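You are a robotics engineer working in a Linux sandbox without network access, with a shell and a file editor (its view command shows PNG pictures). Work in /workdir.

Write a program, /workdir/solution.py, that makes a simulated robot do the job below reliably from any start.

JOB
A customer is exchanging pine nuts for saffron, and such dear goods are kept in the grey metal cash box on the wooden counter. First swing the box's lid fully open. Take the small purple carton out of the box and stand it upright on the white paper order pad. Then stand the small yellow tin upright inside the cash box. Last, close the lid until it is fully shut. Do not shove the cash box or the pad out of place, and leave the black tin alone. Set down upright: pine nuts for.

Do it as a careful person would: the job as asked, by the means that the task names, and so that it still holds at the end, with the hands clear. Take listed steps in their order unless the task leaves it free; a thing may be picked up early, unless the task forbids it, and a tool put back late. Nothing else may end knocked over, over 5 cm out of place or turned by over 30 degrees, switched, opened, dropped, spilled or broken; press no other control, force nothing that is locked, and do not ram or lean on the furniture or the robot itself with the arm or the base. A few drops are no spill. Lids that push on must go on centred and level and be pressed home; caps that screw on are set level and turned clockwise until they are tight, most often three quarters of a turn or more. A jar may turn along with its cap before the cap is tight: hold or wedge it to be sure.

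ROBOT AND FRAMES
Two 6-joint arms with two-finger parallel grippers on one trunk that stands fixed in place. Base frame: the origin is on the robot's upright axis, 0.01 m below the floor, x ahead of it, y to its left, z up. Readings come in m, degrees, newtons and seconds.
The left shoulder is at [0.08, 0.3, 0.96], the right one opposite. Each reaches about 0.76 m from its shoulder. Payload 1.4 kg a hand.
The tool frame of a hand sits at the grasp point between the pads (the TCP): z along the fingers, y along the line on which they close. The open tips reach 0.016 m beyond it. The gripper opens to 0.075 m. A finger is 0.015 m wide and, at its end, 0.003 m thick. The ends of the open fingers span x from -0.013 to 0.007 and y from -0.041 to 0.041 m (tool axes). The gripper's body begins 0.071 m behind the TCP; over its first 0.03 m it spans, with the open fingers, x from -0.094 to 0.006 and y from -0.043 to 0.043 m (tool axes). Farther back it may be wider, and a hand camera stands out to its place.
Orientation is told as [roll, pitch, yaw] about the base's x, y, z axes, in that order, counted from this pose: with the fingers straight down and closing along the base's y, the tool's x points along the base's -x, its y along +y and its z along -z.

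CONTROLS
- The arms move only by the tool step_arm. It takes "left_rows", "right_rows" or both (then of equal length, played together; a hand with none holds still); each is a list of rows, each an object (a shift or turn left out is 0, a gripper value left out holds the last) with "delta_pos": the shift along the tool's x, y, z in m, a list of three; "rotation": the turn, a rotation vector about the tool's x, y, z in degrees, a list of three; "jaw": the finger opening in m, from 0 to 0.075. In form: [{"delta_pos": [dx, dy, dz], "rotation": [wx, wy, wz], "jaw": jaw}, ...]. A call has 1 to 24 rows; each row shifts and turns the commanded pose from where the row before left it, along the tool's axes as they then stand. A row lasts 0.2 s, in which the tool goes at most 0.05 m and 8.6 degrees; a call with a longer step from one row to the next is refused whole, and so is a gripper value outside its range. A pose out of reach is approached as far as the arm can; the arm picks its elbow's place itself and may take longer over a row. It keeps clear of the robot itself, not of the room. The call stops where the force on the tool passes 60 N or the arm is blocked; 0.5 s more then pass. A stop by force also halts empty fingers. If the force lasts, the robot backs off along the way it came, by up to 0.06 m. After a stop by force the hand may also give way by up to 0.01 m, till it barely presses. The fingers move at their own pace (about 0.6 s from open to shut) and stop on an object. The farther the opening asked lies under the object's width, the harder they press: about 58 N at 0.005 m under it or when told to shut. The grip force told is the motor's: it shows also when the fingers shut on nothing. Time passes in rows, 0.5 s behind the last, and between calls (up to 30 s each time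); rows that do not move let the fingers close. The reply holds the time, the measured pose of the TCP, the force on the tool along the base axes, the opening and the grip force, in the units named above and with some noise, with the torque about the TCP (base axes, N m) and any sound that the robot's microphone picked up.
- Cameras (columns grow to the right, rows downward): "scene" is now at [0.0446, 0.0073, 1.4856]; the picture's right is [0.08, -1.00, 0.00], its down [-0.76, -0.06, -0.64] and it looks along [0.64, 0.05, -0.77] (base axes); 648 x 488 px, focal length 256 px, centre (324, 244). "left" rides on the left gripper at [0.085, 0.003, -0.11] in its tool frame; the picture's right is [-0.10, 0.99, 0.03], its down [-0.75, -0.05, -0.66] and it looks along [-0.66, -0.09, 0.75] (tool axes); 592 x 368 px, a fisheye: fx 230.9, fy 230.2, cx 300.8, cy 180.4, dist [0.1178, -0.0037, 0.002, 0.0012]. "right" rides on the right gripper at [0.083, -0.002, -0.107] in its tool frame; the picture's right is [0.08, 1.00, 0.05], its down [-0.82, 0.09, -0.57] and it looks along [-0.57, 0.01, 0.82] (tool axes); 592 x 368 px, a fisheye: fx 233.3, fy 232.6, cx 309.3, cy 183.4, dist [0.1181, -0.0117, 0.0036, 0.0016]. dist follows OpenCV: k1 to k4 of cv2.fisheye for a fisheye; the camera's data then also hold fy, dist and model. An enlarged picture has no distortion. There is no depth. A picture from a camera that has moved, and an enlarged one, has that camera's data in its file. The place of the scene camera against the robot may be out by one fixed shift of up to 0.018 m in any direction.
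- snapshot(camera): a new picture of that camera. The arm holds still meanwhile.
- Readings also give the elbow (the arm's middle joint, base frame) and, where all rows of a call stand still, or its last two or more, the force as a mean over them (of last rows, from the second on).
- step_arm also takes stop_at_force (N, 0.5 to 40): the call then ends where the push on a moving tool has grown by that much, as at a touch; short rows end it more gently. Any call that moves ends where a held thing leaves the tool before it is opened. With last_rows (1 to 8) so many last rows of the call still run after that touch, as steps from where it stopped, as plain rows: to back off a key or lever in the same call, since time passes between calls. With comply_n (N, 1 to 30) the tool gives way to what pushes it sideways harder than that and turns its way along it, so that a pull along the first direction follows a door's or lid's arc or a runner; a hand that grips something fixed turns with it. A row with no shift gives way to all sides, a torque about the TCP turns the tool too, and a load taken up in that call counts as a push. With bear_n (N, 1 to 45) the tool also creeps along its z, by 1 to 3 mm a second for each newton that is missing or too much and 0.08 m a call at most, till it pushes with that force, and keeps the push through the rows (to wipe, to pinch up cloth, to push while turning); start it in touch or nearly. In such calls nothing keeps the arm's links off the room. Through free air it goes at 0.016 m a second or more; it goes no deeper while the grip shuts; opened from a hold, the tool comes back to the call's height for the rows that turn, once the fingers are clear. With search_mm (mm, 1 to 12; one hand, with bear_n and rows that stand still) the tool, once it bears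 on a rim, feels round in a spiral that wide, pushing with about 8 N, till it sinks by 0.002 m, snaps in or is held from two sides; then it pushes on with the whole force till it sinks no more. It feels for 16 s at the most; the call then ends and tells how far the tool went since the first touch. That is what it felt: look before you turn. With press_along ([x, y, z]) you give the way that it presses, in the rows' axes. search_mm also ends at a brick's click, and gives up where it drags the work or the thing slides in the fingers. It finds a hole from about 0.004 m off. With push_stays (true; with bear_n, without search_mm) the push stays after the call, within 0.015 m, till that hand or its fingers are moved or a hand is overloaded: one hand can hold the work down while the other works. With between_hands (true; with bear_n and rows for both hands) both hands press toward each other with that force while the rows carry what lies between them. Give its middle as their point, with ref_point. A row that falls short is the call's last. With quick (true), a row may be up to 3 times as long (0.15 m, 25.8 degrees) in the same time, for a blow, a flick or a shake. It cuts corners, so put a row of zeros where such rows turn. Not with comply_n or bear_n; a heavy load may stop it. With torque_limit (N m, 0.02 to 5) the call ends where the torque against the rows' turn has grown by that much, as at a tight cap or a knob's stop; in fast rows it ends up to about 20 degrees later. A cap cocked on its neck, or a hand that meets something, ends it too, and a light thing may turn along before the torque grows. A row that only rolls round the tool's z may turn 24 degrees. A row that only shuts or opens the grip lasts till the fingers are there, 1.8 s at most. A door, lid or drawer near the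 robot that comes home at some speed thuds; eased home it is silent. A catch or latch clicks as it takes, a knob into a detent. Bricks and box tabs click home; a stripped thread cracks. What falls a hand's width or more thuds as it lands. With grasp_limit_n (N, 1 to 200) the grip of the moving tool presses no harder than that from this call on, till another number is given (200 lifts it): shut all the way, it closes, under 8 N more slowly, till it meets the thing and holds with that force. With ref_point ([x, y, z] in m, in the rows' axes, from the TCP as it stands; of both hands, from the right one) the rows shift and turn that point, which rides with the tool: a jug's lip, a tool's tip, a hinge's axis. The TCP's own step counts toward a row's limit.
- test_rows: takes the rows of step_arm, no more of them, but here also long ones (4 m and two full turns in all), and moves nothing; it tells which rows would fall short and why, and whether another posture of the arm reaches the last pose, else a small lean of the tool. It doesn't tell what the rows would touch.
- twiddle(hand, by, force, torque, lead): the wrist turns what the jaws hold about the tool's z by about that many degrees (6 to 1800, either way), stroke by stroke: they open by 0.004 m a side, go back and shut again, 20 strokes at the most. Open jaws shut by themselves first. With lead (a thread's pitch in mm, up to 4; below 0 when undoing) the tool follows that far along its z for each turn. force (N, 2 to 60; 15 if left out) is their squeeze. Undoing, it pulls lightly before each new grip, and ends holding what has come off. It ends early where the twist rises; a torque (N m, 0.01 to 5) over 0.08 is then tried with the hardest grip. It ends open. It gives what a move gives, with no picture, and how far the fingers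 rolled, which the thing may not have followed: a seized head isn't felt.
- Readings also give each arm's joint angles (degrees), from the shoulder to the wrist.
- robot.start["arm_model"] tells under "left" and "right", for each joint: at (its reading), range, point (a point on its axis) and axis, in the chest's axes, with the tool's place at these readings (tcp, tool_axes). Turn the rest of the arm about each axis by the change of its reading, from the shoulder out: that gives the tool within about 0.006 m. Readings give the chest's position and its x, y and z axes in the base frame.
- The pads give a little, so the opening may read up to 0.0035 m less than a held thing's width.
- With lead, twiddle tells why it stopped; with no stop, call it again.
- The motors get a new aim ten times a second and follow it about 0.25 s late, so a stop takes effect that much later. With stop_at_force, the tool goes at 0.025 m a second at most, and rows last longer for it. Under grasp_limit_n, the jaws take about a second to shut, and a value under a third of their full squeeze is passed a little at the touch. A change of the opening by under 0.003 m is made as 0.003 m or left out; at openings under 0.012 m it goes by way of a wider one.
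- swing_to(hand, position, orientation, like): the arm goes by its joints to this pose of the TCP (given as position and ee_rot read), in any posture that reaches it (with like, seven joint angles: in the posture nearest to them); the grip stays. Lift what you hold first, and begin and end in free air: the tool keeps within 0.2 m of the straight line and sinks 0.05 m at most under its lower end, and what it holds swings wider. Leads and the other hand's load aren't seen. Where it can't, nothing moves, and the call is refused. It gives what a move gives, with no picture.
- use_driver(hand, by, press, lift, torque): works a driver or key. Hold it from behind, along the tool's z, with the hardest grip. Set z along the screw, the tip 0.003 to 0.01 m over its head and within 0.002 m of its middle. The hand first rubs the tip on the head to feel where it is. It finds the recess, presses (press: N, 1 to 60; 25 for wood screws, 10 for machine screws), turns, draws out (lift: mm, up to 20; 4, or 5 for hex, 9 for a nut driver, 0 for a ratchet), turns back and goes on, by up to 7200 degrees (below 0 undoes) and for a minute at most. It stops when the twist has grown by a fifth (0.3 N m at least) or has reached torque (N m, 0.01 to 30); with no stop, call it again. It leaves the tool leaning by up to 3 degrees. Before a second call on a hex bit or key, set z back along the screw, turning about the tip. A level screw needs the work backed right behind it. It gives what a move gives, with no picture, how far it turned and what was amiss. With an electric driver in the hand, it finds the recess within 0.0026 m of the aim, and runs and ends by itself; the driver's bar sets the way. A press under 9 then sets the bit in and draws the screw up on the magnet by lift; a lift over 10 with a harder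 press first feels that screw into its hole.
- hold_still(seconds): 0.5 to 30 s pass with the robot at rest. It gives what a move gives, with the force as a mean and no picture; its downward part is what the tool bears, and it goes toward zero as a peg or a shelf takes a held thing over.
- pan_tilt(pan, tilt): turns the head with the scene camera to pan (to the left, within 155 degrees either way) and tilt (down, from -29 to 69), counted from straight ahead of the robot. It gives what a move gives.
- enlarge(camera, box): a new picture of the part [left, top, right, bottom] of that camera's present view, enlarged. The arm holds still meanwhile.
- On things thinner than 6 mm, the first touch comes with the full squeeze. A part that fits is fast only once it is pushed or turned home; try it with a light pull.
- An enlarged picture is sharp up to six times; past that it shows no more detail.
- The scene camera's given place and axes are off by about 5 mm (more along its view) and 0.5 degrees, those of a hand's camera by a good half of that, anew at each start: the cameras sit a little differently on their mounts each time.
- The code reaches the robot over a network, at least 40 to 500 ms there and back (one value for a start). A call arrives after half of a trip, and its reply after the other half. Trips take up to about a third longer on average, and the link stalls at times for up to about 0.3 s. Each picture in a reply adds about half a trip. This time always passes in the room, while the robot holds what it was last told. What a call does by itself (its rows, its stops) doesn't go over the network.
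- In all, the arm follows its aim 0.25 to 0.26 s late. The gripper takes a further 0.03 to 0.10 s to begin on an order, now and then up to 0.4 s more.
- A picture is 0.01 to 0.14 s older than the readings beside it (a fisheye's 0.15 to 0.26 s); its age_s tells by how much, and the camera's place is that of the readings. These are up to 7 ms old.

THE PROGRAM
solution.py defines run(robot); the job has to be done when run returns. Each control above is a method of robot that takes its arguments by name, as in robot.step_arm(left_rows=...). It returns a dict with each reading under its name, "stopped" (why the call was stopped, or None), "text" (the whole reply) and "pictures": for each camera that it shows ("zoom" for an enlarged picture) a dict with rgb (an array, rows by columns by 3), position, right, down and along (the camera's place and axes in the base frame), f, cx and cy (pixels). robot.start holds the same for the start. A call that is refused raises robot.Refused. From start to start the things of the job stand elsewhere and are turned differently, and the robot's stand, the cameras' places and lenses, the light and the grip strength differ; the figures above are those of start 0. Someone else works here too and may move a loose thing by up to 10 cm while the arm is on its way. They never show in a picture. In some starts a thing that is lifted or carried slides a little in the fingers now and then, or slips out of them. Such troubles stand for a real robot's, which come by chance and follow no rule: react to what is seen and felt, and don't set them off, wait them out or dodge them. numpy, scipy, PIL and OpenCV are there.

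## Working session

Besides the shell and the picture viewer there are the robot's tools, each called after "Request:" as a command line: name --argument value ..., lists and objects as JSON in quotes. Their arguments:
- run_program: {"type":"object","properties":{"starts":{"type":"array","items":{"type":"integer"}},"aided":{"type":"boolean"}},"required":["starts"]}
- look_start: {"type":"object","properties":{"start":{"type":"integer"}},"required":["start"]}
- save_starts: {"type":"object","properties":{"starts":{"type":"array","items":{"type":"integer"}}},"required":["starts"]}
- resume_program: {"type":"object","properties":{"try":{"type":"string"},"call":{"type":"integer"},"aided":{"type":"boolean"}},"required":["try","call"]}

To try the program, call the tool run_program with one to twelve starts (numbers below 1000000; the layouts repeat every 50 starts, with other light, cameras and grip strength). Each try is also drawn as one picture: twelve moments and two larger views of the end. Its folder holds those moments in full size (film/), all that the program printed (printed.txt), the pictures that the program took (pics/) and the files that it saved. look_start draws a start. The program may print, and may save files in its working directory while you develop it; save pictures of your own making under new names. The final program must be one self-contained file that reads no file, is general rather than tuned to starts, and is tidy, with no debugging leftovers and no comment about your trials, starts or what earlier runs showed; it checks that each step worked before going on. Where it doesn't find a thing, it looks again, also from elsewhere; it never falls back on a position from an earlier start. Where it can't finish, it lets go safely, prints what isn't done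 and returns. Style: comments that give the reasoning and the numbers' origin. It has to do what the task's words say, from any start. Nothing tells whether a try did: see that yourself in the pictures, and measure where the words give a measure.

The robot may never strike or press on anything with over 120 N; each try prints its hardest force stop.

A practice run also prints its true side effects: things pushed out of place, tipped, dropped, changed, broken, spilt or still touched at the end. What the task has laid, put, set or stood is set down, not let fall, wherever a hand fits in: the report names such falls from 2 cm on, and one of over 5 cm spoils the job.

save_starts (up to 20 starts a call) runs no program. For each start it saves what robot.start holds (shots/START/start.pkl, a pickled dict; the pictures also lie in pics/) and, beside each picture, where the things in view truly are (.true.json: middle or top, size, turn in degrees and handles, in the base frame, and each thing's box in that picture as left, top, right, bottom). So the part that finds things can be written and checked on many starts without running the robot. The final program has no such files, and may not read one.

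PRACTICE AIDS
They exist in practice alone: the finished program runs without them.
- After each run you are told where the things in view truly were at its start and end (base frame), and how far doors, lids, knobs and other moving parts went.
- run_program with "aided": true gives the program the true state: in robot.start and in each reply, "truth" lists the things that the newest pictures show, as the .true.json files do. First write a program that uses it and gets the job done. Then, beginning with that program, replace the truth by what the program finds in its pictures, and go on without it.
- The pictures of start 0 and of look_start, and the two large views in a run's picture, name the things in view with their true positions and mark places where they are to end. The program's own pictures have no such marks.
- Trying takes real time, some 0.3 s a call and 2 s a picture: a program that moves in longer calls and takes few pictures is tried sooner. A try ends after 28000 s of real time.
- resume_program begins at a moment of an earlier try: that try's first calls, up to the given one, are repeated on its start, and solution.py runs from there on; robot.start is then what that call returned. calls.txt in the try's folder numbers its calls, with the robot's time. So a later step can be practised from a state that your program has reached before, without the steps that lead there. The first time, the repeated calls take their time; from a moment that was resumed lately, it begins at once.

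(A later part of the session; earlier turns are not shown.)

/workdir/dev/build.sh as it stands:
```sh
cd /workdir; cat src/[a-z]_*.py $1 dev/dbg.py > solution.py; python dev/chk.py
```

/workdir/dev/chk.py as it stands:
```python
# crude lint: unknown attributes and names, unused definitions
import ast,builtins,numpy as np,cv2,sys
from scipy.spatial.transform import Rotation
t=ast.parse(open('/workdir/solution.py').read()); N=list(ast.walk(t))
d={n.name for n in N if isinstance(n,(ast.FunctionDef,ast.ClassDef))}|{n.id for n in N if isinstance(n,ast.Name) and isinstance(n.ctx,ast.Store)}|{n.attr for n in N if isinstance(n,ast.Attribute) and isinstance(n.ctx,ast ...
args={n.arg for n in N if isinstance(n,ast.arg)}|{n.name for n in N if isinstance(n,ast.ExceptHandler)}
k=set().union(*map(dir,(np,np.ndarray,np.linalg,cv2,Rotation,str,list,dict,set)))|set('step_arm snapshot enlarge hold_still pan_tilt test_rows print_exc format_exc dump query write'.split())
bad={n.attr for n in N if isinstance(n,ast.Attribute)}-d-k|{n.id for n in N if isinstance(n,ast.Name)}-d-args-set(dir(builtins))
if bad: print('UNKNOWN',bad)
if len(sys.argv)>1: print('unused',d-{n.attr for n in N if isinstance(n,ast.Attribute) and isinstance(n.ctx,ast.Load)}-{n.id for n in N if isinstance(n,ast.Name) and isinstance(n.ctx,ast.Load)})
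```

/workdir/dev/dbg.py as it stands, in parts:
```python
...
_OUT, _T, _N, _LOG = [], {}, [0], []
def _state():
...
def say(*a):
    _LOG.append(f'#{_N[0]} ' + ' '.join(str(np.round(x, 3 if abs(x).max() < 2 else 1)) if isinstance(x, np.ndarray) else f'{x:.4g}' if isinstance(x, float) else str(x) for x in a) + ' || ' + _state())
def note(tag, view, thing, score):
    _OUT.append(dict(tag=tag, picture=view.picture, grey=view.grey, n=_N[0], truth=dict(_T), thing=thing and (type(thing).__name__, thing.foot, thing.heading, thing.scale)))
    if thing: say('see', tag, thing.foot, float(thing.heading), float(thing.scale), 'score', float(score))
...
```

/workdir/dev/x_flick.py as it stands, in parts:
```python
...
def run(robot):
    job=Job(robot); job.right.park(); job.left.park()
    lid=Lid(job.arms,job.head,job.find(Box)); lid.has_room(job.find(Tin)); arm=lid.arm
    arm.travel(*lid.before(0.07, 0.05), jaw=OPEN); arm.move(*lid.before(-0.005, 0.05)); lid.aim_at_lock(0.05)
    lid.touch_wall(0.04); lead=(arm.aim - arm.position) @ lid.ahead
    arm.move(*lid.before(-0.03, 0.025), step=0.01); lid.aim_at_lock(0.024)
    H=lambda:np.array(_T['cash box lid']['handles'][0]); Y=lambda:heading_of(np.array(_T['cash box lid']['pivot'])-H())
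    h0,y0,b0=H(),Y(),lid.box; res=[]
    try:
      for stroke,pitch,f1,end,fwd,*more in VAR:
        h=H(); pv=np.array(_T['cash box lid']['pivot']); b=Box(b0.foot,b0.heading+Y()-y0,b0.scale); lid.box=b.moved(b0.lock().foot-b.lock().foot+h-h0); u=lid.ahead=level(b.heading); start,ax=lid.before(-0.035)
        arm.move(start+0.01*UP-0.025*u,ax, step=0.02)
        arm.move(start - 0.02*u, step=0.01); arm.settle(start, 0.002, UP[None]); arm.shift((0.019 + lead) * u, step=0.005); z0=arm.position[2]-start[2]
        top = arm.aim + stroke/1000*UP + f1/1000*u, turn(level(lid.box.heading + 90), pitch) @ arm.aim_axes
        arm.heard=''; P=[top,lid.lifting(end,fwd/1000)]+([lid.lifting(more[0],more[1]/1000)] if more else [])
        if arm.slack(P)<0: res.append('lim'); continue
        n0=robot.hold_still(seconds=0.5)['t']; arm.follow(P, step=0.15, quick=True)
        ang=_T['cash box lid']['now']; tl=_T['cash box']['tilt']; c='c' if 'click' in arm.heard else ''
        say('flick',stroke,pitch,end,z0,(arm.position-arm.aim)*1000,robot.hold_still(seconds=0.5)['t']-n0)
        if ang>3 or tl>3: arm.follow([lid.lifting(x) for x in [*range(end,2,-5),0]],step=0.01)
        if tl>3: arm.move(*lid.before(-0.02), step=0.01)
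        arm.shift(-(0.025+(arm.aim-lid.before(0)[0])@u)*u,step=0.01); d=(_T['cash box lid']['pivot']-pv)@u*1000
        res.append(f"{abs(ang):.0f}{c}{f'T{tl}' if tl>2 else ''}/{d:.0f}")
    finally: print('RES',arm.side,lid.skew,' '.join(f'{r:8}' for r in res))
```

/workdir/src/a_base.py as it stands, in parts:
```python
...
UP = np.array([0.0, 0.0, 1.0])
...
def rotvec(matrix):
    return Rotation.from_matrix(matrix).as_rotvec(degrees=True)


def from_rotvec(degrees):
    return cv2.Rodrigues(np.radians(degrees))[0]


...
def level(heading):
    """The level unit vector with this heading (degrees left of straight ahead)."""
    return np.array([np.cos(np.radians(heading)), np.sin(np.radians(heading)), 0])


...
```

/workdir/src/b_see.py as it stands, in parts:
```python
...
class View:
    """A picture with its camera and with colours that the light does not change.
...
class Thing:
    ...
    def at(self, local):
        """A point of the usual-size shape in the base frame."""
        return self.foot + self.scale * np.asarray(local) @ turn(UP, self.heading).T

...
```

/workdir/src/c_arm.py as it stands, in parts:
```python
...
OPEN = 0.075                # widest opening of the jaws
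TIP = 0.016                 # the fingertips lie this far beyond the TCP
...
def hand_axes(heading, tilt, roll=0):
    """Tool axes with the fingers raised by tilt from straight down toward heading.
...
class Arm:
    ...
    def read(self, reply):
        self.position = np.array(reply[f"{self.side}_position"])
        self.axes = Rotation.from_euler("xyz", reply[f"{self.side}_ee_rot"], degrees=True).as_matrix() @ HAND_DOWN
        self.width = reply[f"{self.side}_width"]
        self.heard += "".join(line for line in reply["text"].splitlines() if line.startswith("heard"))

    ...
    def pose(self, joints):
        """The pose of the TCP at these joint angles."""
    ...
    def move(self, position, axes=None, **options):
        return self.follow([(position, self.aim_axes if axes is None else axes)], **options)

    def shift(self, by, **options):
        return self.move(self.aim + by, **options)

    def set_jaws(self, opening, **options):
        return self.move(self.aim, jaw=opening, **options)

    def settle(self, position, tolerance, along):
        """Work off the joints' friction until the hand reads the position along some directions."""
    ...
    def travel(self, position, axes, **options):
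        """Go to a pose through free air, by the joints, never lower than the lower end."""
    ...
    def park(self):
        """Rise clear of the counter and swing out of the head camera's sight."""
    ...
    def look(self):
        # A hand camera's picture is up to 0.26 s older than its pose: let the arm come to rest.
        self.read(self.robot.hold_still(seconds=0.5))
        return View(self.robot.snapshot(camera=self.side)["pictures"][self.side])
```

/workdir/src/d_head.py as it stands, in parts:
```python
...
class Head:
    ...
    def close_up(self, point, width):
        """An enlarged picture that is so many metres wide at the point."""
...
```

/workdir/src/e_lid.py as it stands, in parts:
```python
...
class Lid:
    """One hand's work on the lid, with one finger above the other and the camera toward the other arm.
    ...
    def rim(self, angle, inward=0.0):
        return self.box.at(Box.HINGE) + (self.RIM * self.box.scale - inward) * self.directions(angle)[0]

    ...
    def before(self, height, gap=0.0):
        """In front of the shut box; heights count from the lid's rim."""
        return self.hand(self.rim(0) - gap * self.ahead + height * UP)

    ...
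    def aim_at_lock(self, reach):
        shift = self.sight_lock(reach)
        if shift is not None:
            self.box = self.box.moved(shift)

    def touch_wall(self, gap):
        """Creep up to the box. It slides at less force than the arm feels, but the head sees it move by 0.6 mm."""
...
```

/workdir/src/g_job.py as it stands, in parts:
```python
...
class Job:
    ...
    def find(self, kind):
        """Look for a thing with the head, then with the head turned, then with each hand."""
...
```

```bash
cd /workdir; cat src/f_carry.py src/g_job.py; cat dev/l.sh dev/g.sh dev/w.py dev/m2.py
```

```text
# ---------------------------------------------------------------- carrying things

BITE = 0.022                # the TCP goes this far below a thing's top: above its middle, so that it hangs plumb
LIFT = 0.085                # carried things clear the tins and the box's wall (0.06) though the arm sags


TILTS = (10, 18, 25, 32, 39, 45, 50, 55)     # beyond 55 degrees the hand's camera would touch the counter

# A stance is the TCP's x, y and z with the hand's heading and tilt.
Grip = namedtuple("Grip", "cost arm stance width opening")


def pose_of(stance):
    return stance[:3], hand_axes(*stance[3:])


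def shifted(stance, by):
    return stance + [*by, 0, 0]


def grip_stance(thing, heading, tilt):
    """The fingers reach 4 mm past the thing's axis, so that a short aim still grips it."""
    return np.array([*(thing.foot + (thing.height - BITE) * UP + 0.004 * level(heading)), heading, tilt])


def within_reach(arm, stance):
    return np.array([*arm.reachable(*pose_of(stance)), *stance[3:]])


class Room:
    """What stands on the counter, as a cloud of points, and how a hand can get in between."""

    def __init__(self, view, box, solids, harmless):
        """solids and harmless are lists of the points of known things."""
        heights = COUNTER + np.arange(0, 0.25, 0.03)
        nearest = min(points[:, 0].min() for points in solids + harmless)
        bare = cv2.blur(view.wood * ramp(view.light, -1.1, -0.7), (5, 5))
        # Unknown things stand where neither wood nor a known thing shows. They are as high
        # as a tin at least, and may reach up for as long as no wood shows behind them.
        points = grid(np.arange(nearest - 0.05, 0.85, 0.012), np.arange(-0.55, box.foot[1], 0.012), heights)
        filled = view.sample(bare, points) < 0.45
        for known in solids + harmless:
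            screen = Screen(view.eye, known.mean(0))
            filled[filled] = beyond_outline(screen.hull(known), screen.flat(points[filled])) > 0.008
        columns = np.logical_and.accumulate(filled.reshape(-1, len(heights)), axis=1)
        columns[:, :3] = columns[:, :1]
        self.points = np.vstack([points[columns.ravel()], *solids])
        disc = np.array([radius * level(angle) for radius in (0.015, 0.035, 0.055) for angle in range(0, 360, 20)])
        spots = grid(np.arange(nearest - 0.06, 0.62, 0.04), np.arange(-0.3, box.foot[1], 0.04), [COUNTER])
        self.free_spots = spots[(view.sample(bare, spots[:, None] + disc) > 0.5).all(1)]

    def strain(self, arm, stance, opening):
        """The cost of going down to a stance: joints near their limits, things near the hand, awkward angles."""
        bearing, own = arm.bearing_of(stance[:3]), shifted(stance, arm.offset)
        slack = arm.slack([pose_of(shifted(own, 0.025 * UP))])
        if slack < 2:
            return np.inf
        high = within_reach(arm, shifted(own, LIFT * UP))
        slack = min(slack, arm.slack([pose_of(own), pose_of(high)]))
        if slack < 2:
            return np.inf
        spare = arm.slack([pose_of(shifted(own, 0.025 * UP + 0.02 * level(bearing)))])
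        near = self.points[np.linalg.norm(self.points - stance[:3], axis=1) < 0.3] + arm.offset
        gap = min(hand_gap(near, *pose_of(each), opening) for each in (own, high))
        return (8 * ramp(slack, 8, 0) + 12 * ramp(spare, 5, -20) + 10 * ramp(gap, 0.025, 0)
                + 3000 * max(0.004 - gap, 0) + 0.2 * abs(stance[4] - 25) + 0.04 * abs(stance[3] - bearing))

    def grips(self, arms, things):
        """For each arm, tilt and gripped width: the cheapest grip on any of the things, the first being preferred."""
        best = {}
        for arm, thing, tilt in product(arms, things, TILTS):
            bearing = arm.bearing_of(thing.foot)
            for heading, width in thing.holds():
                stance = grip_stance(thing, bearing + wrap(heading - bearing), tilt)
                # Wide jaws forgive more error of aim, narrow ones fit in beside a wall.
                for opening in {min(width + play, OPEN) for play in (0.012, 0.026)}:
                    cost = (self.strain(arm, stance, opening) + 400 * (width + 0.026 - opening)
                            + 100 * np.linalg.norm(thing.foot - things[0].foot))
                    if cost < (best[arm, tilt, width].cost if (arm, tilt, width) in best else np.inf):
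                        best[arm, tilt, width] = Grip(cost, arm, stance, width, opening)
        return best

    def plan(self, arms, thing, goals, stops):
        """The grips with which to take the thing and to set it down.

        It goes to one of the goals, or else to a stop from which the other
        hand, or the same in a better posture, can take it on. The hand's tilt
        has to stay the same on the way, as the thing is to stay upright.
        """
        def standing(spots):
            return self.grips(arms, [type(thing)(spot, heading, thing.scale)
                                     for spot in spots for heading in thing.headings])

        def trip(starts, ends):
            return min(((starts[key].cost + ends[key].cost, starts[key], ends[key]) for key in starts if key in ends),
                       key=lambda option: option[0], default=(np.inf, None, None))

        here, there = self.grips(arms, [thing]), standing(goals)
        best = trip(here, there)
        self.info = f"direct {best[0]:.0f}"
        for stop in stops if best[0] > 40 else ():
            between = standing([stop])
            first = trip(here, between)
            cost = first[0] + trip(between, there)[0] + 10
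            if cost < best[0]:
                best = cost, *first[1:]
                self.second = trip(between, there)
        return best

    def go(self, arm, end, **options):
        """Move through the air to a stance, drawing the hand in on the way as far as keeps it clear."""
        heading, fingers = heading_of(np.cross(arm.aim_axes[:, 1], UP)), arm.aim_axes[:, 2]
        start = np.array([*arm.aim, heading, heading_of((-fingers[2], fingers @ level(heading)))])

        def path(pulls):
            corners = [start, *(shifted(stance, -pull * level(arm.bearing_of(stance[:3])))
                                for stance, pull in zip((start, end), pulls)), end]
            return [within_reach(arm, stance) for first, second in zip(corners, corners[1:])
                    for stance in np.linspace(first, second, 1 + int(np.ceil(
                        max(abs(second - first) / [0.02, 0.02, 0.02, 7, 7]))))[1:]]

        def risk(stances):
            poses = [pose_of(stance) for stance in stances]
            gaps = np.array([hand_gap(self.points + arm.offset, *pose, OPEN) for pose in poses])
            return (np.maximum(1 - gaps / 0.04, 0) ** 2).sum() + 0.01 * len(poses) + max(-arm.slack(poses), 0) * 100

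        stances = min(map(path, product((0, 0.05, 0.1, 0.16), repeat=2)), key=risk)
        say("go", len(stances), risk(stances))
        return arm.follow([pose_of(stance) for stance in stances], **options)


class Errand:
    """Takes one thing with one hand and stands it elsewhere."""

    def __init__(self, room, thing, take, put):
        self.room, self.thing, self.take, self.put, self.arm = room, thing, take, put, take.arm

    def do(self):
        arm = self.arm
        if self.pick_up():
            self.set_down()
        self.room.go(arm, arm.home, jaw=OPEN)

    def sight(self, expected, reach):
        """Where the hand's camera sees the thing, or None."""
        view = self.arm.look()
        image = expected.colour(view)
        score, seen = expected.best_shift(view, image, np.array([level(self.take.stance[3] + 90), UP]), reach)
        seen, share = seen.fitted(view, image, (0.02, 0.02, 0.02, 2, 0.01))
        note("hand", view, seen, share)
        say("sight", (seen.foot - expected.foot) * 1000, seen.heading - expected.heading, score, share)
        return type(seen)(seen.foot, expected.heading, expected.scale) if score > 0.2 and share > 0.15 else None

    def over(self, thing, height):
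        return shifted(grip_stance(thing, *self.take.stance[3:]), height * UP)

    def rise(self, stance):
        """Go straight up from where the hand is, as far as the reach lets it."""
        arm = self.arm
        low = np.array([*arm.aim[:2], arm.position[2], *stance[3:]])
        return arm.follow([pose_of(within_reach(arm, shifted(low, height * UP)))
                           for height in np.linspace(0.01, LIFT + 0.01, 6)], step=0.01)

    def pick_up(self):
        """False if it has to be planned anew."""
        arm, take = self.arm, self.take
        seen = self.thing.moved(arm.offset)
        self.room.go(arm, self.over(seen, LIFT), jaw=take.opening)
        seen = self.sight(seen, 0.045)
        if seen is None:
            return False
        # A large difference from the head's view means that the thing has been moved, unless it repeats.
        offset = seen.foot - self.thing.foot
        surprise = min(np.linalg.norm((offset - known)[:2]) for known in (arm.offset, arm.doubted_offset))
        arm.doubted_offset = offset
        say("offset", offset * 1000)
        if surprise > 0.028:
            return False
        arm.offset = offset
        if arm.slack([pose_of(shifted(grip.stance, offset + 0.02 * UP)) for grip in (take, self.put)]) < 0:
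            return False
        across = level(take.stance[3] + 90)
        # The jaws open only some mm wider than the carton is long; if a tip lands on it, try to either side.
        for aside in (0, 0.003, -0.003, 0.006, -0.006):
            arm.move(*pose_of(within_reach(arm, self.over(seen, 0.052))), step=0.01)
            seen = self.sight(seen, 0.02)
            if seen is None:
                return False
            target = self.over(seen, 0)[:3] + aside * across
            arm.settle(target, 0.001, across[None])
            if arm.lower(target, steer=0.6):
                break
        else:
            self.rise(take.stance)
            return False
        arm.offset = seen.foot - self.thing.foot
        say("down", (arm.position - target) * 1000)
        note("down", arm.look(), seen, 0)
        arm.set_jaws(0, grasp_limit_n=seen.squeeze)
        say("gripped", arm.width, take.width)
        if abs(arm.width - take.width) > 0.009:
            arm.set_jaws(take.opening)
            self.rise(take.stance)
            return False
        return self.rise(take.stance) and self.holding()

    def holding(self):
        say("holding", self.arm.width)
        return self.arm.width > self.take.width - 0.012

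    def set_down(self):
        arm = self.arm
        stance = shifted(self.put.stance, arm.offset)
        self.room.go(arm, shifted(stance, (LIFT + 0.01) * UP))
        if not self.holding():
            return
        arm.follow([pose_of(within_reach(arm, shifted(stance, height * UP))) for height in (0.07, 0.05)], step=0.01)
        if arm.lower(stance[:3] + 0.015 * UP, steer=0.6):
            arm.lower(stance[:3] - 0.03 * UP)
        say("standing", (arm.position - stance[:3]) * 1000)
        arm.shift(0.005 * UP)
        arm.set_jaws(self.put.opening)
        say("released")
        self.rise(stance)
        say("risen")


# ---------------------------------------------------------------- the job

class Job:
    def __init__(self, robot):
        self.head, self.left, self.right = Head(robot), Arm(robot, "left"), Arm(robot, "right")
        self.arms = self.left, self.right
        self.lid = self.pad = None
        self.lid_is_up = False

    def find(self, kind):
        """Look for a thing with the head, then with the head turned, then with each hand."""
        for direction in ((), (12, 56), (-28, 44)):
            self.head.look(*direction)
            if thing := self.head.find(kind):
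                return thing
        for arm in self.arms:
            arm.travel(arm.base + [0.3, -0.05 * arm.outward, 0.2], hand_axes(-35 * arm.outward, 35))
            thing = search(arm.look(), kind)
            arm.park()
            if thing:
                return thing
        raise Failure(f"the {kind.name} is nowhere to be seen")

    def bring(self, kind, goals, arrived):
        """Carry a thing, in several legs if need be, until the head camera sees that it has arrived."""
        box = self.lid.seen
        for _ in range(10):
            thing = self.find(kind)
            if arrived(thing):
                return
            other = self.head.find(Tin if kind is Carton else Carton)
            solids = [box.opened() if self.lid_is_up else box.points(), *([other.points()] if other else [])]
            room = Room(self.head.view, box, solids, [self.pad.points(), thing.points()])
            stops = [*room.free_spots, *(box.at(grid((-0.01, -0.03), (-0.04, -0.065), [0.004])) if kind is Carton else [])]
            cost, take, put = room.plan(self.arms, thing, goals(room, thing), stops)
            say("plan", room.info, cost, take and (take.arm.side, float(take.width)), take and take.stance * [100, 100, 100, 1, 1], put and put.stance * [100, 100, 100, 1, 1])
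            if cost > 150:
                raise Failure(f"no hand can bring the {kind.name} to its place")
            Errand(room, thing, take, put).do()
        raise Failure(f"the {kind.name} does not get to its place")

    def open_lid(self):
        self.right.park()
        self.left.park()
        self.pad = self.find(Pad)
        place, strength, weakest = self.find(Box).foot, 1, 0

        def aside(room, tin):
            box = self.lid.seen
            spots = [spot for spot in room.free_spots if (spot - box.foot) @ level(box.heading - 90) > 0.14]
            return sorted(spots, key=lambda spot: np.linalg.norm(spot - tin.foot))[:5]

        for _ in range(7):
            self.lid = Lid(self.arms, self.head, self.find(Box))
            if np.linalg.norm(self.lid.seen.foot - place) > 0.035:
                raise Failure("another try would shove the cash box out of place")
            self.bring(Tin, aside, self.lid.has_room)
            self.lid_is_up = self.lid.open(strength)
            if self.lid_is_up:
                # The touch has shown how far the head misjudges distances; that holds for both arms.
                for arm in self.arms:
                    arm.offset = (self.lid.box.foot - self.lid.seen.foot) @ self.lid.ahead * self.lid.ahead
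                return
            # A click means that the lid came up but jumped off the finger.
            if "click" not in self.lid.arm.heard:
                weakest = min(strength + 1, len(Lid.FLICKS) - 1)
            strength = max(strength - 1, weakest)
        raise Failure("the lid does not come up")

    def take_carton_out(self):
        pad = self.pad
        nearer = -level(self.right.bearing_of(pad.foot))
        self.bring(Carton, lambda *_: [pad.foot + pad.height * UP + by * nearer for by in (0, 0.012, 0.024)],
                   lambda carton: pad.covers(carton.foot, 0.015))

    def put_tin_in(self):
        box = self.lid.seen
        self.bring(Tin, lambda *_: box.at(grid((-0.005, -0.025), (0, -0.03, -0.06), [0.004])),
                   lambda tin: box.covers(tin.foot, 0.015))

    def close_lid(self):
        self.lid.close()


def run(robot):
    job = Job(robot)
    steps = [("open the lid", job.open_lid), ("stand the carton on the pad", job.take_carton_out),
             ("stand the tin in the box", job.put_tin_in), ("shut the lid", job.close_lid)]
    for number, (_, step) in enumerate(steps):
        step()


# logs of a run (default: the last), without the lines that match a pattern
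cd /workdir; n=$1; [ "$n" = "-" ] && n=$(ls runs | tail -1 | cut -c1-3)
for r in runs/$n*; do echo "== $r"; grep -v '^ ' $r/log.txt | grep -v "${2:-see }" | sed 's/lid 105.0 box/B/; s/  */ /g; s/\[ /[/g; s/ \]/]/g' | cut -c1-${3:-190}; done
# logs of a run (default: the last), only the lines that match a pattern
cd /workdir; n=$1; [ "$n" = "-" ] && n=$(ls runs | tail -1 | cut -c1-3)
for r in runs/$n*; do echo "== $r"; grep -v '^ ' $r/log.txt | grep -E "$2" | sed 's/lid 105.0 box/B/; s/  */ /g; s/\[ /[/g; s/ \]/]/g' | sed "${4:-s/ carton \[.*//; s/ tin \[.*//}" | cut -c1-${3:-190}; done
from see import *
import see
o=pickle.load(open(f'runs/{sys.argv[1]}/out.pkl','rb')); cols=int(sys.argv[2]); I=[int(a) for a in sys.argv[3:]] or range(len(o)); ims=[]
for i in I:
    e=o[i]; v=View(e['picture']); t=e['thing'] and getattr(see,e['thing'][0])(*e['thing'][1:])
    im=draw(v,[t]); ims.append(im[::-1,::-1].copy() if v.eye[2]<1.4 else im)
w=min(592,1700//cols); mont(ims,'pics/m.png',cols,(w,int(w*0.68)),[f"{i} {o[i]['tag']}" for i in I])
from see import *
ims=[];lab=[]
for r in sys.argv[3:]:
    for e in pickle.load(open(f'/workdir/runs/{r}/out.pkl','rb')):
        if e['tag']==sys.argv[1]: ims.append(np.ascontiguousarray(e['picture']['rgb'][:,:,::-1])); lab.append(r)
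cols=int(sys.argv[2]); w=min(592,1700//cols); mont(ims,'/workdir/pics/m.png',cols,(w,int(w*0.65)),lab)
```

View /workdir/start0/pics/000_scene.png

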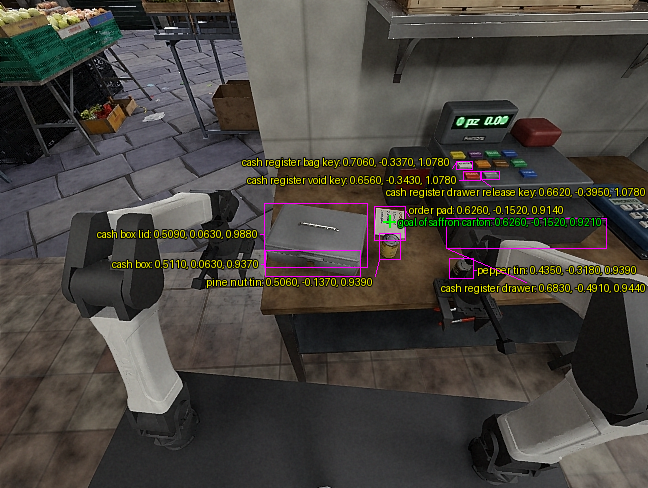

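```bash
cd /workdir; cat > dev/x_hold.py <<'EOF'
TA,HA,SK,TB,YB,GRIP,ZA,DEPTH=52,-45,25,82,0.02,15,0.036,0.021
FX,FY=0.25,0.7
def wrench(arm, position, axes, force, torque=np.zeros(3)):
    joints = arm.joints(position, axes); p0, R0 = arm.pose(joints); tau = []; torque=torque+np.cross(0.014*axes[:,2],force)
    for step in 0.01*np.eye(6):
        p, R = arm.pose(joints+step); tau.append(((p-p0)@force + np.radians(rotvec(R@R0.T))@torque)/np.radians(0.01))
    return arm.pose(np.clip(joints+np.degrees(np.array(tau)/arm.STIFFNESS),arm.LOWEST,arm.HIGHEST))
def both(robot, goals, step=0.008):
    n=max(int(max(np.linalg.norm(p-a.aim)/step, np.linalg.norm(rotvec(a.aim_axes.T@R))/8))+1 for a,(p,R) in goals.items()); kw={}
    for a,(p,R) in goals.items():
        w=rotvec(a.aim_axes.T@R)
        kw[a.side+'_rows']=[dict(delta_pos=((p-a.aim)@(a.aim_axes@from_rotvec(w*i/n))/n).tolist(),rotation=(w/n).tolist()) for i in range(n)]
        a.aim,a.aim_axes=p,R
    r=robot.step_arm(**kw)
    for a in goals: a.read(r)
    x=[l for l in r['text'].splitlines() if not l.startswith(('t:','left_','right_','chest','head','heard'))]
    if x: say('TEXT',x)
def locate(lid):
    arm=lid.arm; arm.travel(*lid.before(0.07, 0.05), jaw=OPEN); arm.move(*lid.before(-0.005, 0.05)); lid.aim_at_lock(0.05)
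    lid.touch_wall(0.04); arm.move(*lid.before(-0.03, 0.025), step=0.01); lid.aim_at_lock(0.024)
def pic(job,box,tag):
    v=job.head.close_up(box.at((-0.07,0.06,0.05)),0.45); note(tag,v,None,0)
def run(robot):
    job=Job(robot); job.right.park(); job.left.park(); box=job.find(Box); A,B=job.left,job.right
    la,lb=Lid(job.arms,job.head,box),Lid(job.arms,job.head,box); la.arm,la.skew,lb.arm,lb.skew=A,-10,B,SK
    u,v=level(box.heading),level(box.heading+90)
    locate(la); A.move(*la.before(0.07,0.05))
    ax=hand_axes(box.heading+HA,TA); dg=level(box.heading+HA); pa=la.box.at((-0.083,0.124,ZA))+DEPTH*dg-TIP*ax[:,2]
    A.travel(pa-0.04*dg+0.09*UP,ax); A.move(pa-0.03*dg,ax); A.settle(pa,0.002,np.array([np.cross(UP,dg),UP]))
    locate(lb)
    bx=hand_axes(box.heading+lb.skew,TB,90); pb=lb.rim(0)+0.006*UP+YB*v-TIP*bx[:,2]
    B.move(pb-0.02*u,bx,jaw=0.03,step=0.01); B.settle(pb,0.0015,UP[None]); B.shift(((pb-B.aim)@u+0.0)*u,step=0.005); say('at lip',(B.position-pb)*1000)
    B.set_jaws(0,grasp_limit_n=200); say('lip',B.width,(B.position-pb)*1000,B.joints(pb,bx)); pb=B.position; bx=B.axes
    A.shift(0.033*dg,step=0.006); say('A at',(A.position-pa)*1000)
    A.set_jaws(0,grasp_limit_n=6); say('corner',A.width,(A.position-pa)*1000); pa=A.position; ax=A.axes
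    A.look(); note('A',View(robot.enlarge(camera='left',box=[160,70,400,220])['pictures']['zoom']),None,0); B.heard=''
    for L in (4,6,8,9,10,11,12,13,14,15,16,17,18,19,20,22,24):
        D=max(1.55*L-5,0.8*L); F=max(D,8)*(FX*u-FY*v)
        both(robot,{A:wrench(A,pa,ax,F-D*UP),B:wrench(B,pb,bx,L*UP-F,0.05*L*v+0.02*L*u)})
        if L==6: A.set_jaws(0,grasp_limit_n=GRIP)
        say('L',L,np.round((A.position-pa)*1000),A.width*1000,np.round((B.position-pb)*1000),B.width*1000)
        if _T['cash box lid']['now']>2 or _T['cash box']['tilt']>4 or B.width<0.003 or A.width<0.01: break
    pic(job,box,'L'); print('RES L',L,_state()[:50],B.width,A.width)
def felt(arm):
    q=arm.joints(arm.position,arm.axes); p0,R0=arm.pose(q); J=[]
    for step in 0.01*np.eye(6):
        p,R=arm.pose(q+step); J.append(np.r_[p+0.014*R[:,2]-p0-0.014*R0[:,2],np.radians(rotvec(R@R0.T))]/np.radians(0.01))
    w=np.linalg.solve(J,np.radians(arm.joints(arm.aim,arm.aim_axes)-q)*arm.STIFFNESS); return w[:3],w[3:]
EOF
sh dev/build.sh dev/x_hold.py
```

```text
(no output)
```

Request:
run_program --starts '[62,64,65,79]' --aided true

```text
start 62: the program ran to its end; ended at 78 s after 87 calls; force stops 0; side effects: cash box is still touched; cash box lid is still touched; picture: runs/057_start62/film.png
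truly, at the start (base frame, m): cash box lid middle [0.562, -0.016, 0.975], turned to -0.0 degrees (shut 0.0, open 105.0); saffron carton middle [0.545, -0.014, 0.936], turned 82.0 degrees; order pad middle [0.547, -0.308, 0.906], turned 96.0 degrees; pine nut tin middle [0.412, -0.235, 0.931], turned 105.0 degrees; pepper tin middle [0.395, -0.377, 0.931], turned 99.0 degrees; cash register drawer release key middle [0.6, -0.515, 1.07], slid to -0.0 (shut 0.0, open 0.004); cash register void key middle [0.605, -0.463, 1.07], slid to -0.0 (shut 0.0, open 0.004); cash register total key middle [0.589, -0.618, 1.07], slid to -0.0 (shut 0.0, open 0.004); cash register drawer middle [0.598, -0.613, 0.936], slid to 0.0 (shut 0.0, open 0.24); cash register juice key middle [0.65, -0.52, 1.07], slid to -0.0 (shut 0.0, open 0.004); cash register bag key middle [0.655, -0.468, 1.07], slid to -0.0 (shut 0.0, open 0.004); cash register chestnuts key middle [0.644, -0.572, 1.07], slid to -0.0 (shut 0.0, open 0.004); cash box middle [0.564, -0.017, 0.927], turned -98.0 degrees; cash register parsley key middle [0.639, -0.624, 1.07], slid to -0.0 (shut 0.0, open 0.004)
truly, at the end (base frame, m): cash box lid middle [0.571, -0.019, 0.983], turned to 5.4 degrees (shut 0.0, open 105.0); saffron carton middle [0.552, -0.016, 0.936], turned 81.0 degrees; order pad middle [0.547, -0.308, 0.906], turned 96.0 degrees; pine nut tin middle [0.412, -0.235, 0.931], turned 105.0 degrees; cash box middle [0.571, -0.019, 0.927], turned -99.0 degrees; pepper tin middle [0.395, -0.377, 0.931], turned 99.0 degrees
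truly, parts that move: cash box lid turns from 0 (shut) to 105 (open) degrees: -0 at the start, -0 to 5.4 on the way, 5.4 at the end; cash register drawer release key slides from 0 (shut) to 4 (open) mm: -0 at the start, -0 to -0 on the way, -0 at the end; cash register void key slides from 0 (shut) to 4 (open) mm: -0 at the start, -0 to -0 on the way, -0 at the end; cash register total key slides from 0 (shut) to 4 (open) mm: -0 at the start, -0 to -0 on the way, -0 at the end; cash register drawer slides from 0 (shut) to 240 (open) mm: 0 at the start, 0 to 0 on the way, 0 at the end; cash register juice key slides from 0 (shut) to 4 (open) mm: -0 at the start, -0 to -0 on the way, -0 at the end; cash register bag key slides from 0 (shut) to 4 (open) mm: -0 at the start, -0 to -0 on the way, -0 at the end; cash register chestnuts key slides from 0 (shut) to 4 (open) mm: -0 at the start, -0 to -0 on the way, -0 at the end
RES L 9 lid 5.4 box 7,-2 y-1 t0 0.0071 0.0197

start 64: the program ran to its end; ended at 99 s after 107 calls; force stops 0; side effects: cash box is still touched; cash box lid is still touched; picture: runs/057_start64/film.png
truly, at the start (base frame, m): cash box lid middle [0.555, -0.036, 0.979], turned to -0.0 degrees (shut 0.0, open 105.0); saffron carton middle [0.536, -0.038, 0.931], turned 95.0 degrees; order pad middle [0.632, -0.275, 0.902], turned 98.0 degrees; pine nut tin middle [0.487, -0.267, 0.928], turned -156.0 degrees; pepper tin middle [0.393, -0.384, 0.928], turned 119.0 degrees; cash box middle [0.558, -0.036, 0.926], turned -85.0 degrees; cash register void key middle [0.616, -0.449, 1.066], slid to -0.0 (shut 0.0, open 0.004); cash register drawer release key middle [0.613, -0.501, 1.066], slid to -0.0 (shut 0.0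, open 0.004)
truly, at the end (base frame, m): cash box lid middle [0.555, -0.035, 0.98], turned to 0.0 degrees (shut 0.0, open 105.0); order pad middle [0.632, -0.275, 0.902], turned 98.0 degrees; pine nut tin middle [0.487, -0.267, 0.928], turned -156.0 degrees; cash box middle [0.557, -0.035, 0.926], turned -88.0 degrees; pepper tin middle [0.393, -0.384, 0.928], turned 119.0 degrees
truly, parts that move: cash box lid turns from 0 (shut) to 105 (open) degrees: -0 at the start, -0 to 0.1 on the way, 0 at the end; cash register void key slides from 0 (shut) to 4 (open) mm: -0 at the start, -0 to -0 on the way, -0 at the end; cash register drawer release key slides from 0 (shut) to 4 (open) mm: -0 at the start, -0 to -0 on the way, -0 at the end; cash register bag key slides from 0 (shut) to 4 (open) mm: -0 at the start, -0 to -0 on the way, -0 at the end; cash register total key slides from 0 (shut) to 4 (open) mm: -0 at the start, -0 to -0 on the way, -0 at the end; cash register juice key slides from 0 (shut) to 4 (open) mm: -0 at the start, -0 to -0 on the way, -0 at the end; cash register chestnuts key slides from 0 (shut) to 4 (open) mm: -0 at the start, -0 to -0 on the way, -0 at the end; cash register drawer slides from 0 (shut) to 240 (open) mm: 0 at the start, 0 to 0 on the way, 0 at the end
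RES L 24 lid 0.0 box -1,1 y-3 t0 0.0087 0.0168

start 65: the program ran to its end; ended at 132 s after 122 calls; force stops 0; side effects: cash box is still touched; cash box lid is still touched; picture: runs/057_start65/film.png
truly, at the start (base frame, m): cash box lid middle [0.49, 0.125, 0.976], turned to -0.0 degrees (shut 0.0, open 105.0); saffron carton middle [0.472, 0.125, 0.934], turned 89.0 degrees; order pad middle [0.599, -0.167, 0.904], turned -144.0 degrees; pine nut tin middle [0.432, -0.126, 0.931], turned -48.0 degrees; pepper tin middle [0.408, -0.267, 0.931], turned 105.0 degrees; cash box middle [0.492, 0.125, 0.927], turned -91.0 degrees; cash register drawer middle [0.648, -0.487, 0.934], slid to 0.0 (shut 0.0, open 0.24); cash register void key middle [0.627, -0.338, 1.069], slid to -0.0 (shut 0.0, open 0.004); cash register drawer release key middle [0.631, -0.39, 1.069], slid to -0.0 (shut 0.0, open 0.004); cash register total key middle [0.64, -0.494, 1.069], slid to -0.0 (shut 0.0, open 0.004); cash register bag key middle [0.676, -0.334, 1.069], slid to -0.0 (shut 0.0, open 0.004); cash register juice key middle [0.681, -0.386, 1.069], slid to -0.0 (shut 0.0, open 0.004); cash register chestnuts key middle [0.685, -0.437, 1.069], slid to -0.0 (shut 0.0, open 0.004)
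truly, at the end (base frame, m): cash box lid middle [0.495, 0.13, 0.979], turned to 0.0 degrees (shut 0.0, open 105.0); saffron carton middle [0.478, 0.13, 0.937], turned 87.0 degrees; order pad middle [0.599, -0.167, 0.904], turned -144.0 degrees; pine nut tin middle [0.432, -0.126, 0.931], turned -48.0 degrees; cash box middle [0.497, 0.129, 0.929], turned -93.0 degrees; pepper tin middle [0.408, -0.267, 0.931], turned 105.0 degrees
truly, parts that move: cash box lid turns from 0 (shut) to 105 (open) degrees: -0 at the start, -0 to 0.1 on the way, 0 at the end; cash register drawer slides from 0 (shut) to 240 (open) mm: 0 at the start, 0 to 0 on the way, 0 at the end; cash register void key slides from 0 (shut) to 4 (open) mm: -0 at the start, -0 to -0 on the way, -0 at the end; cash register drawer release key slides from 0 (shut) to 4 (open) mm: -0 at the start, -0 to -0 on the way, -0 at the end; cash register total key slides from 0 (shut) to 4 (open) mm: -0 at the start, -0 to -0 on the way, -0 at the end; cash register bag key slides from 0 (shut) to 4 (open) mm: -0 at the start, -0 to -0 on the way, -0 at the end; cash register juice key slides from 0 (shut) to 4 (open) mm: -0 at the start, -0 to -0 on the way, -0 at the end; cash register chestnuts key slides from 0 (shut) to 4 (open) mm: -0 at the start, -0 to -0 on the way, -0 at the end
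RES L 24 lid 0.0 box 5,4 y-2 t2 0.0077 0.0211

start 79: the program ran to its end; ended at 83 s after 78 calls; force stops 0; side effects: cash box is still touched; picture: runs/057_start79/film.png
truly, at the start (base frame, m): cash box lid middle [0.661, 0.1, 0.983], turned to -0.0 degrees (shut 0.0, open 105.0); saffron carton middle [0.642, 0.097, 0.934], turned 98.0 degrees; order pad middle [0.701, -0.21, 0.905], turned 107.0 degrees; pine nut tin middle [0.512, 0.019, 0.932], turned 47.0 degrees; pepper tin middle [0.493, -0.274, 0.932], turned 136.0 degrees; cash box middle [0.664, 0.101, 0.929], turned -82.0 degrees; cash register void key middle [0.703, -0.373, 1.07], slid to -0.0 (shut 0.0, open 0.004); cash register drawer middle [0.694, -0.523, 0.935], slid to 0.0 (shut 0.0, open 0.24); cash register drawer release key middle [0.697, -0.425, 1.07], slid to -0.0 (shut 0.0, open 0.004)
truly, at the end (base frame, m): cash box lid middle [0.67, 0.089, 0.983], turned to -0.0 degrees (shut 0.0, open 105.0); saffron carton middle [0.651, 0.086, 0.934], turned 99.0 degrees; order pad middle [0.701, -0.21, 0.905], turned 107.0 degrees; pine nut tin middle [0.553, 0.057, 0.932], turned 54.0 degrees; cash box middle [0.672, 0.09, 0.929], turned -81.0 degrees; pepper tin middle [0.493, -0.274, 0.932], turned 136.0 degrees
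truly, parts that move: cash box lid turns from 0 (shut) to 105 (open) degrees: -0 at the start, -0 to -0 on the way, -0 at the end; cash register void key slides from 0 (shut) to 4 (open) mm: -0 at the start, -0 to -0 on the way, -0 at the end; cash register drawer slides from 0 (shut) to 240 (open) mm: 0 at the start, 0 to 0 on the way, 0 at the end; cash register drawer release key slides from 0 (shut) to 4 (open) mm: -0 at the start, -0 to -0 on the way, -0 at the end; cash register total key slides from 0 (shut) to 4 (open) mm: -0 at the start, -0 to -0 on the way, -0 at the end; cash register bag key slides from 0 (shut) to 4 (open) mm: -0 at the start, -0 to -0 on the way, -0 at the end; cash register juice key slides from 0 (shut) to 4 (open) mm: -0 at the start, -0 to -0 on the way, -0 at the end; cash register granita key slides from 0 (shut) to 4 (open) mm: -0 at the start, -0 to -0 on the way, -0 at the end
RES L 4 lid -0.0 box 8,-11 y1 t0 0.0 0.0242
```

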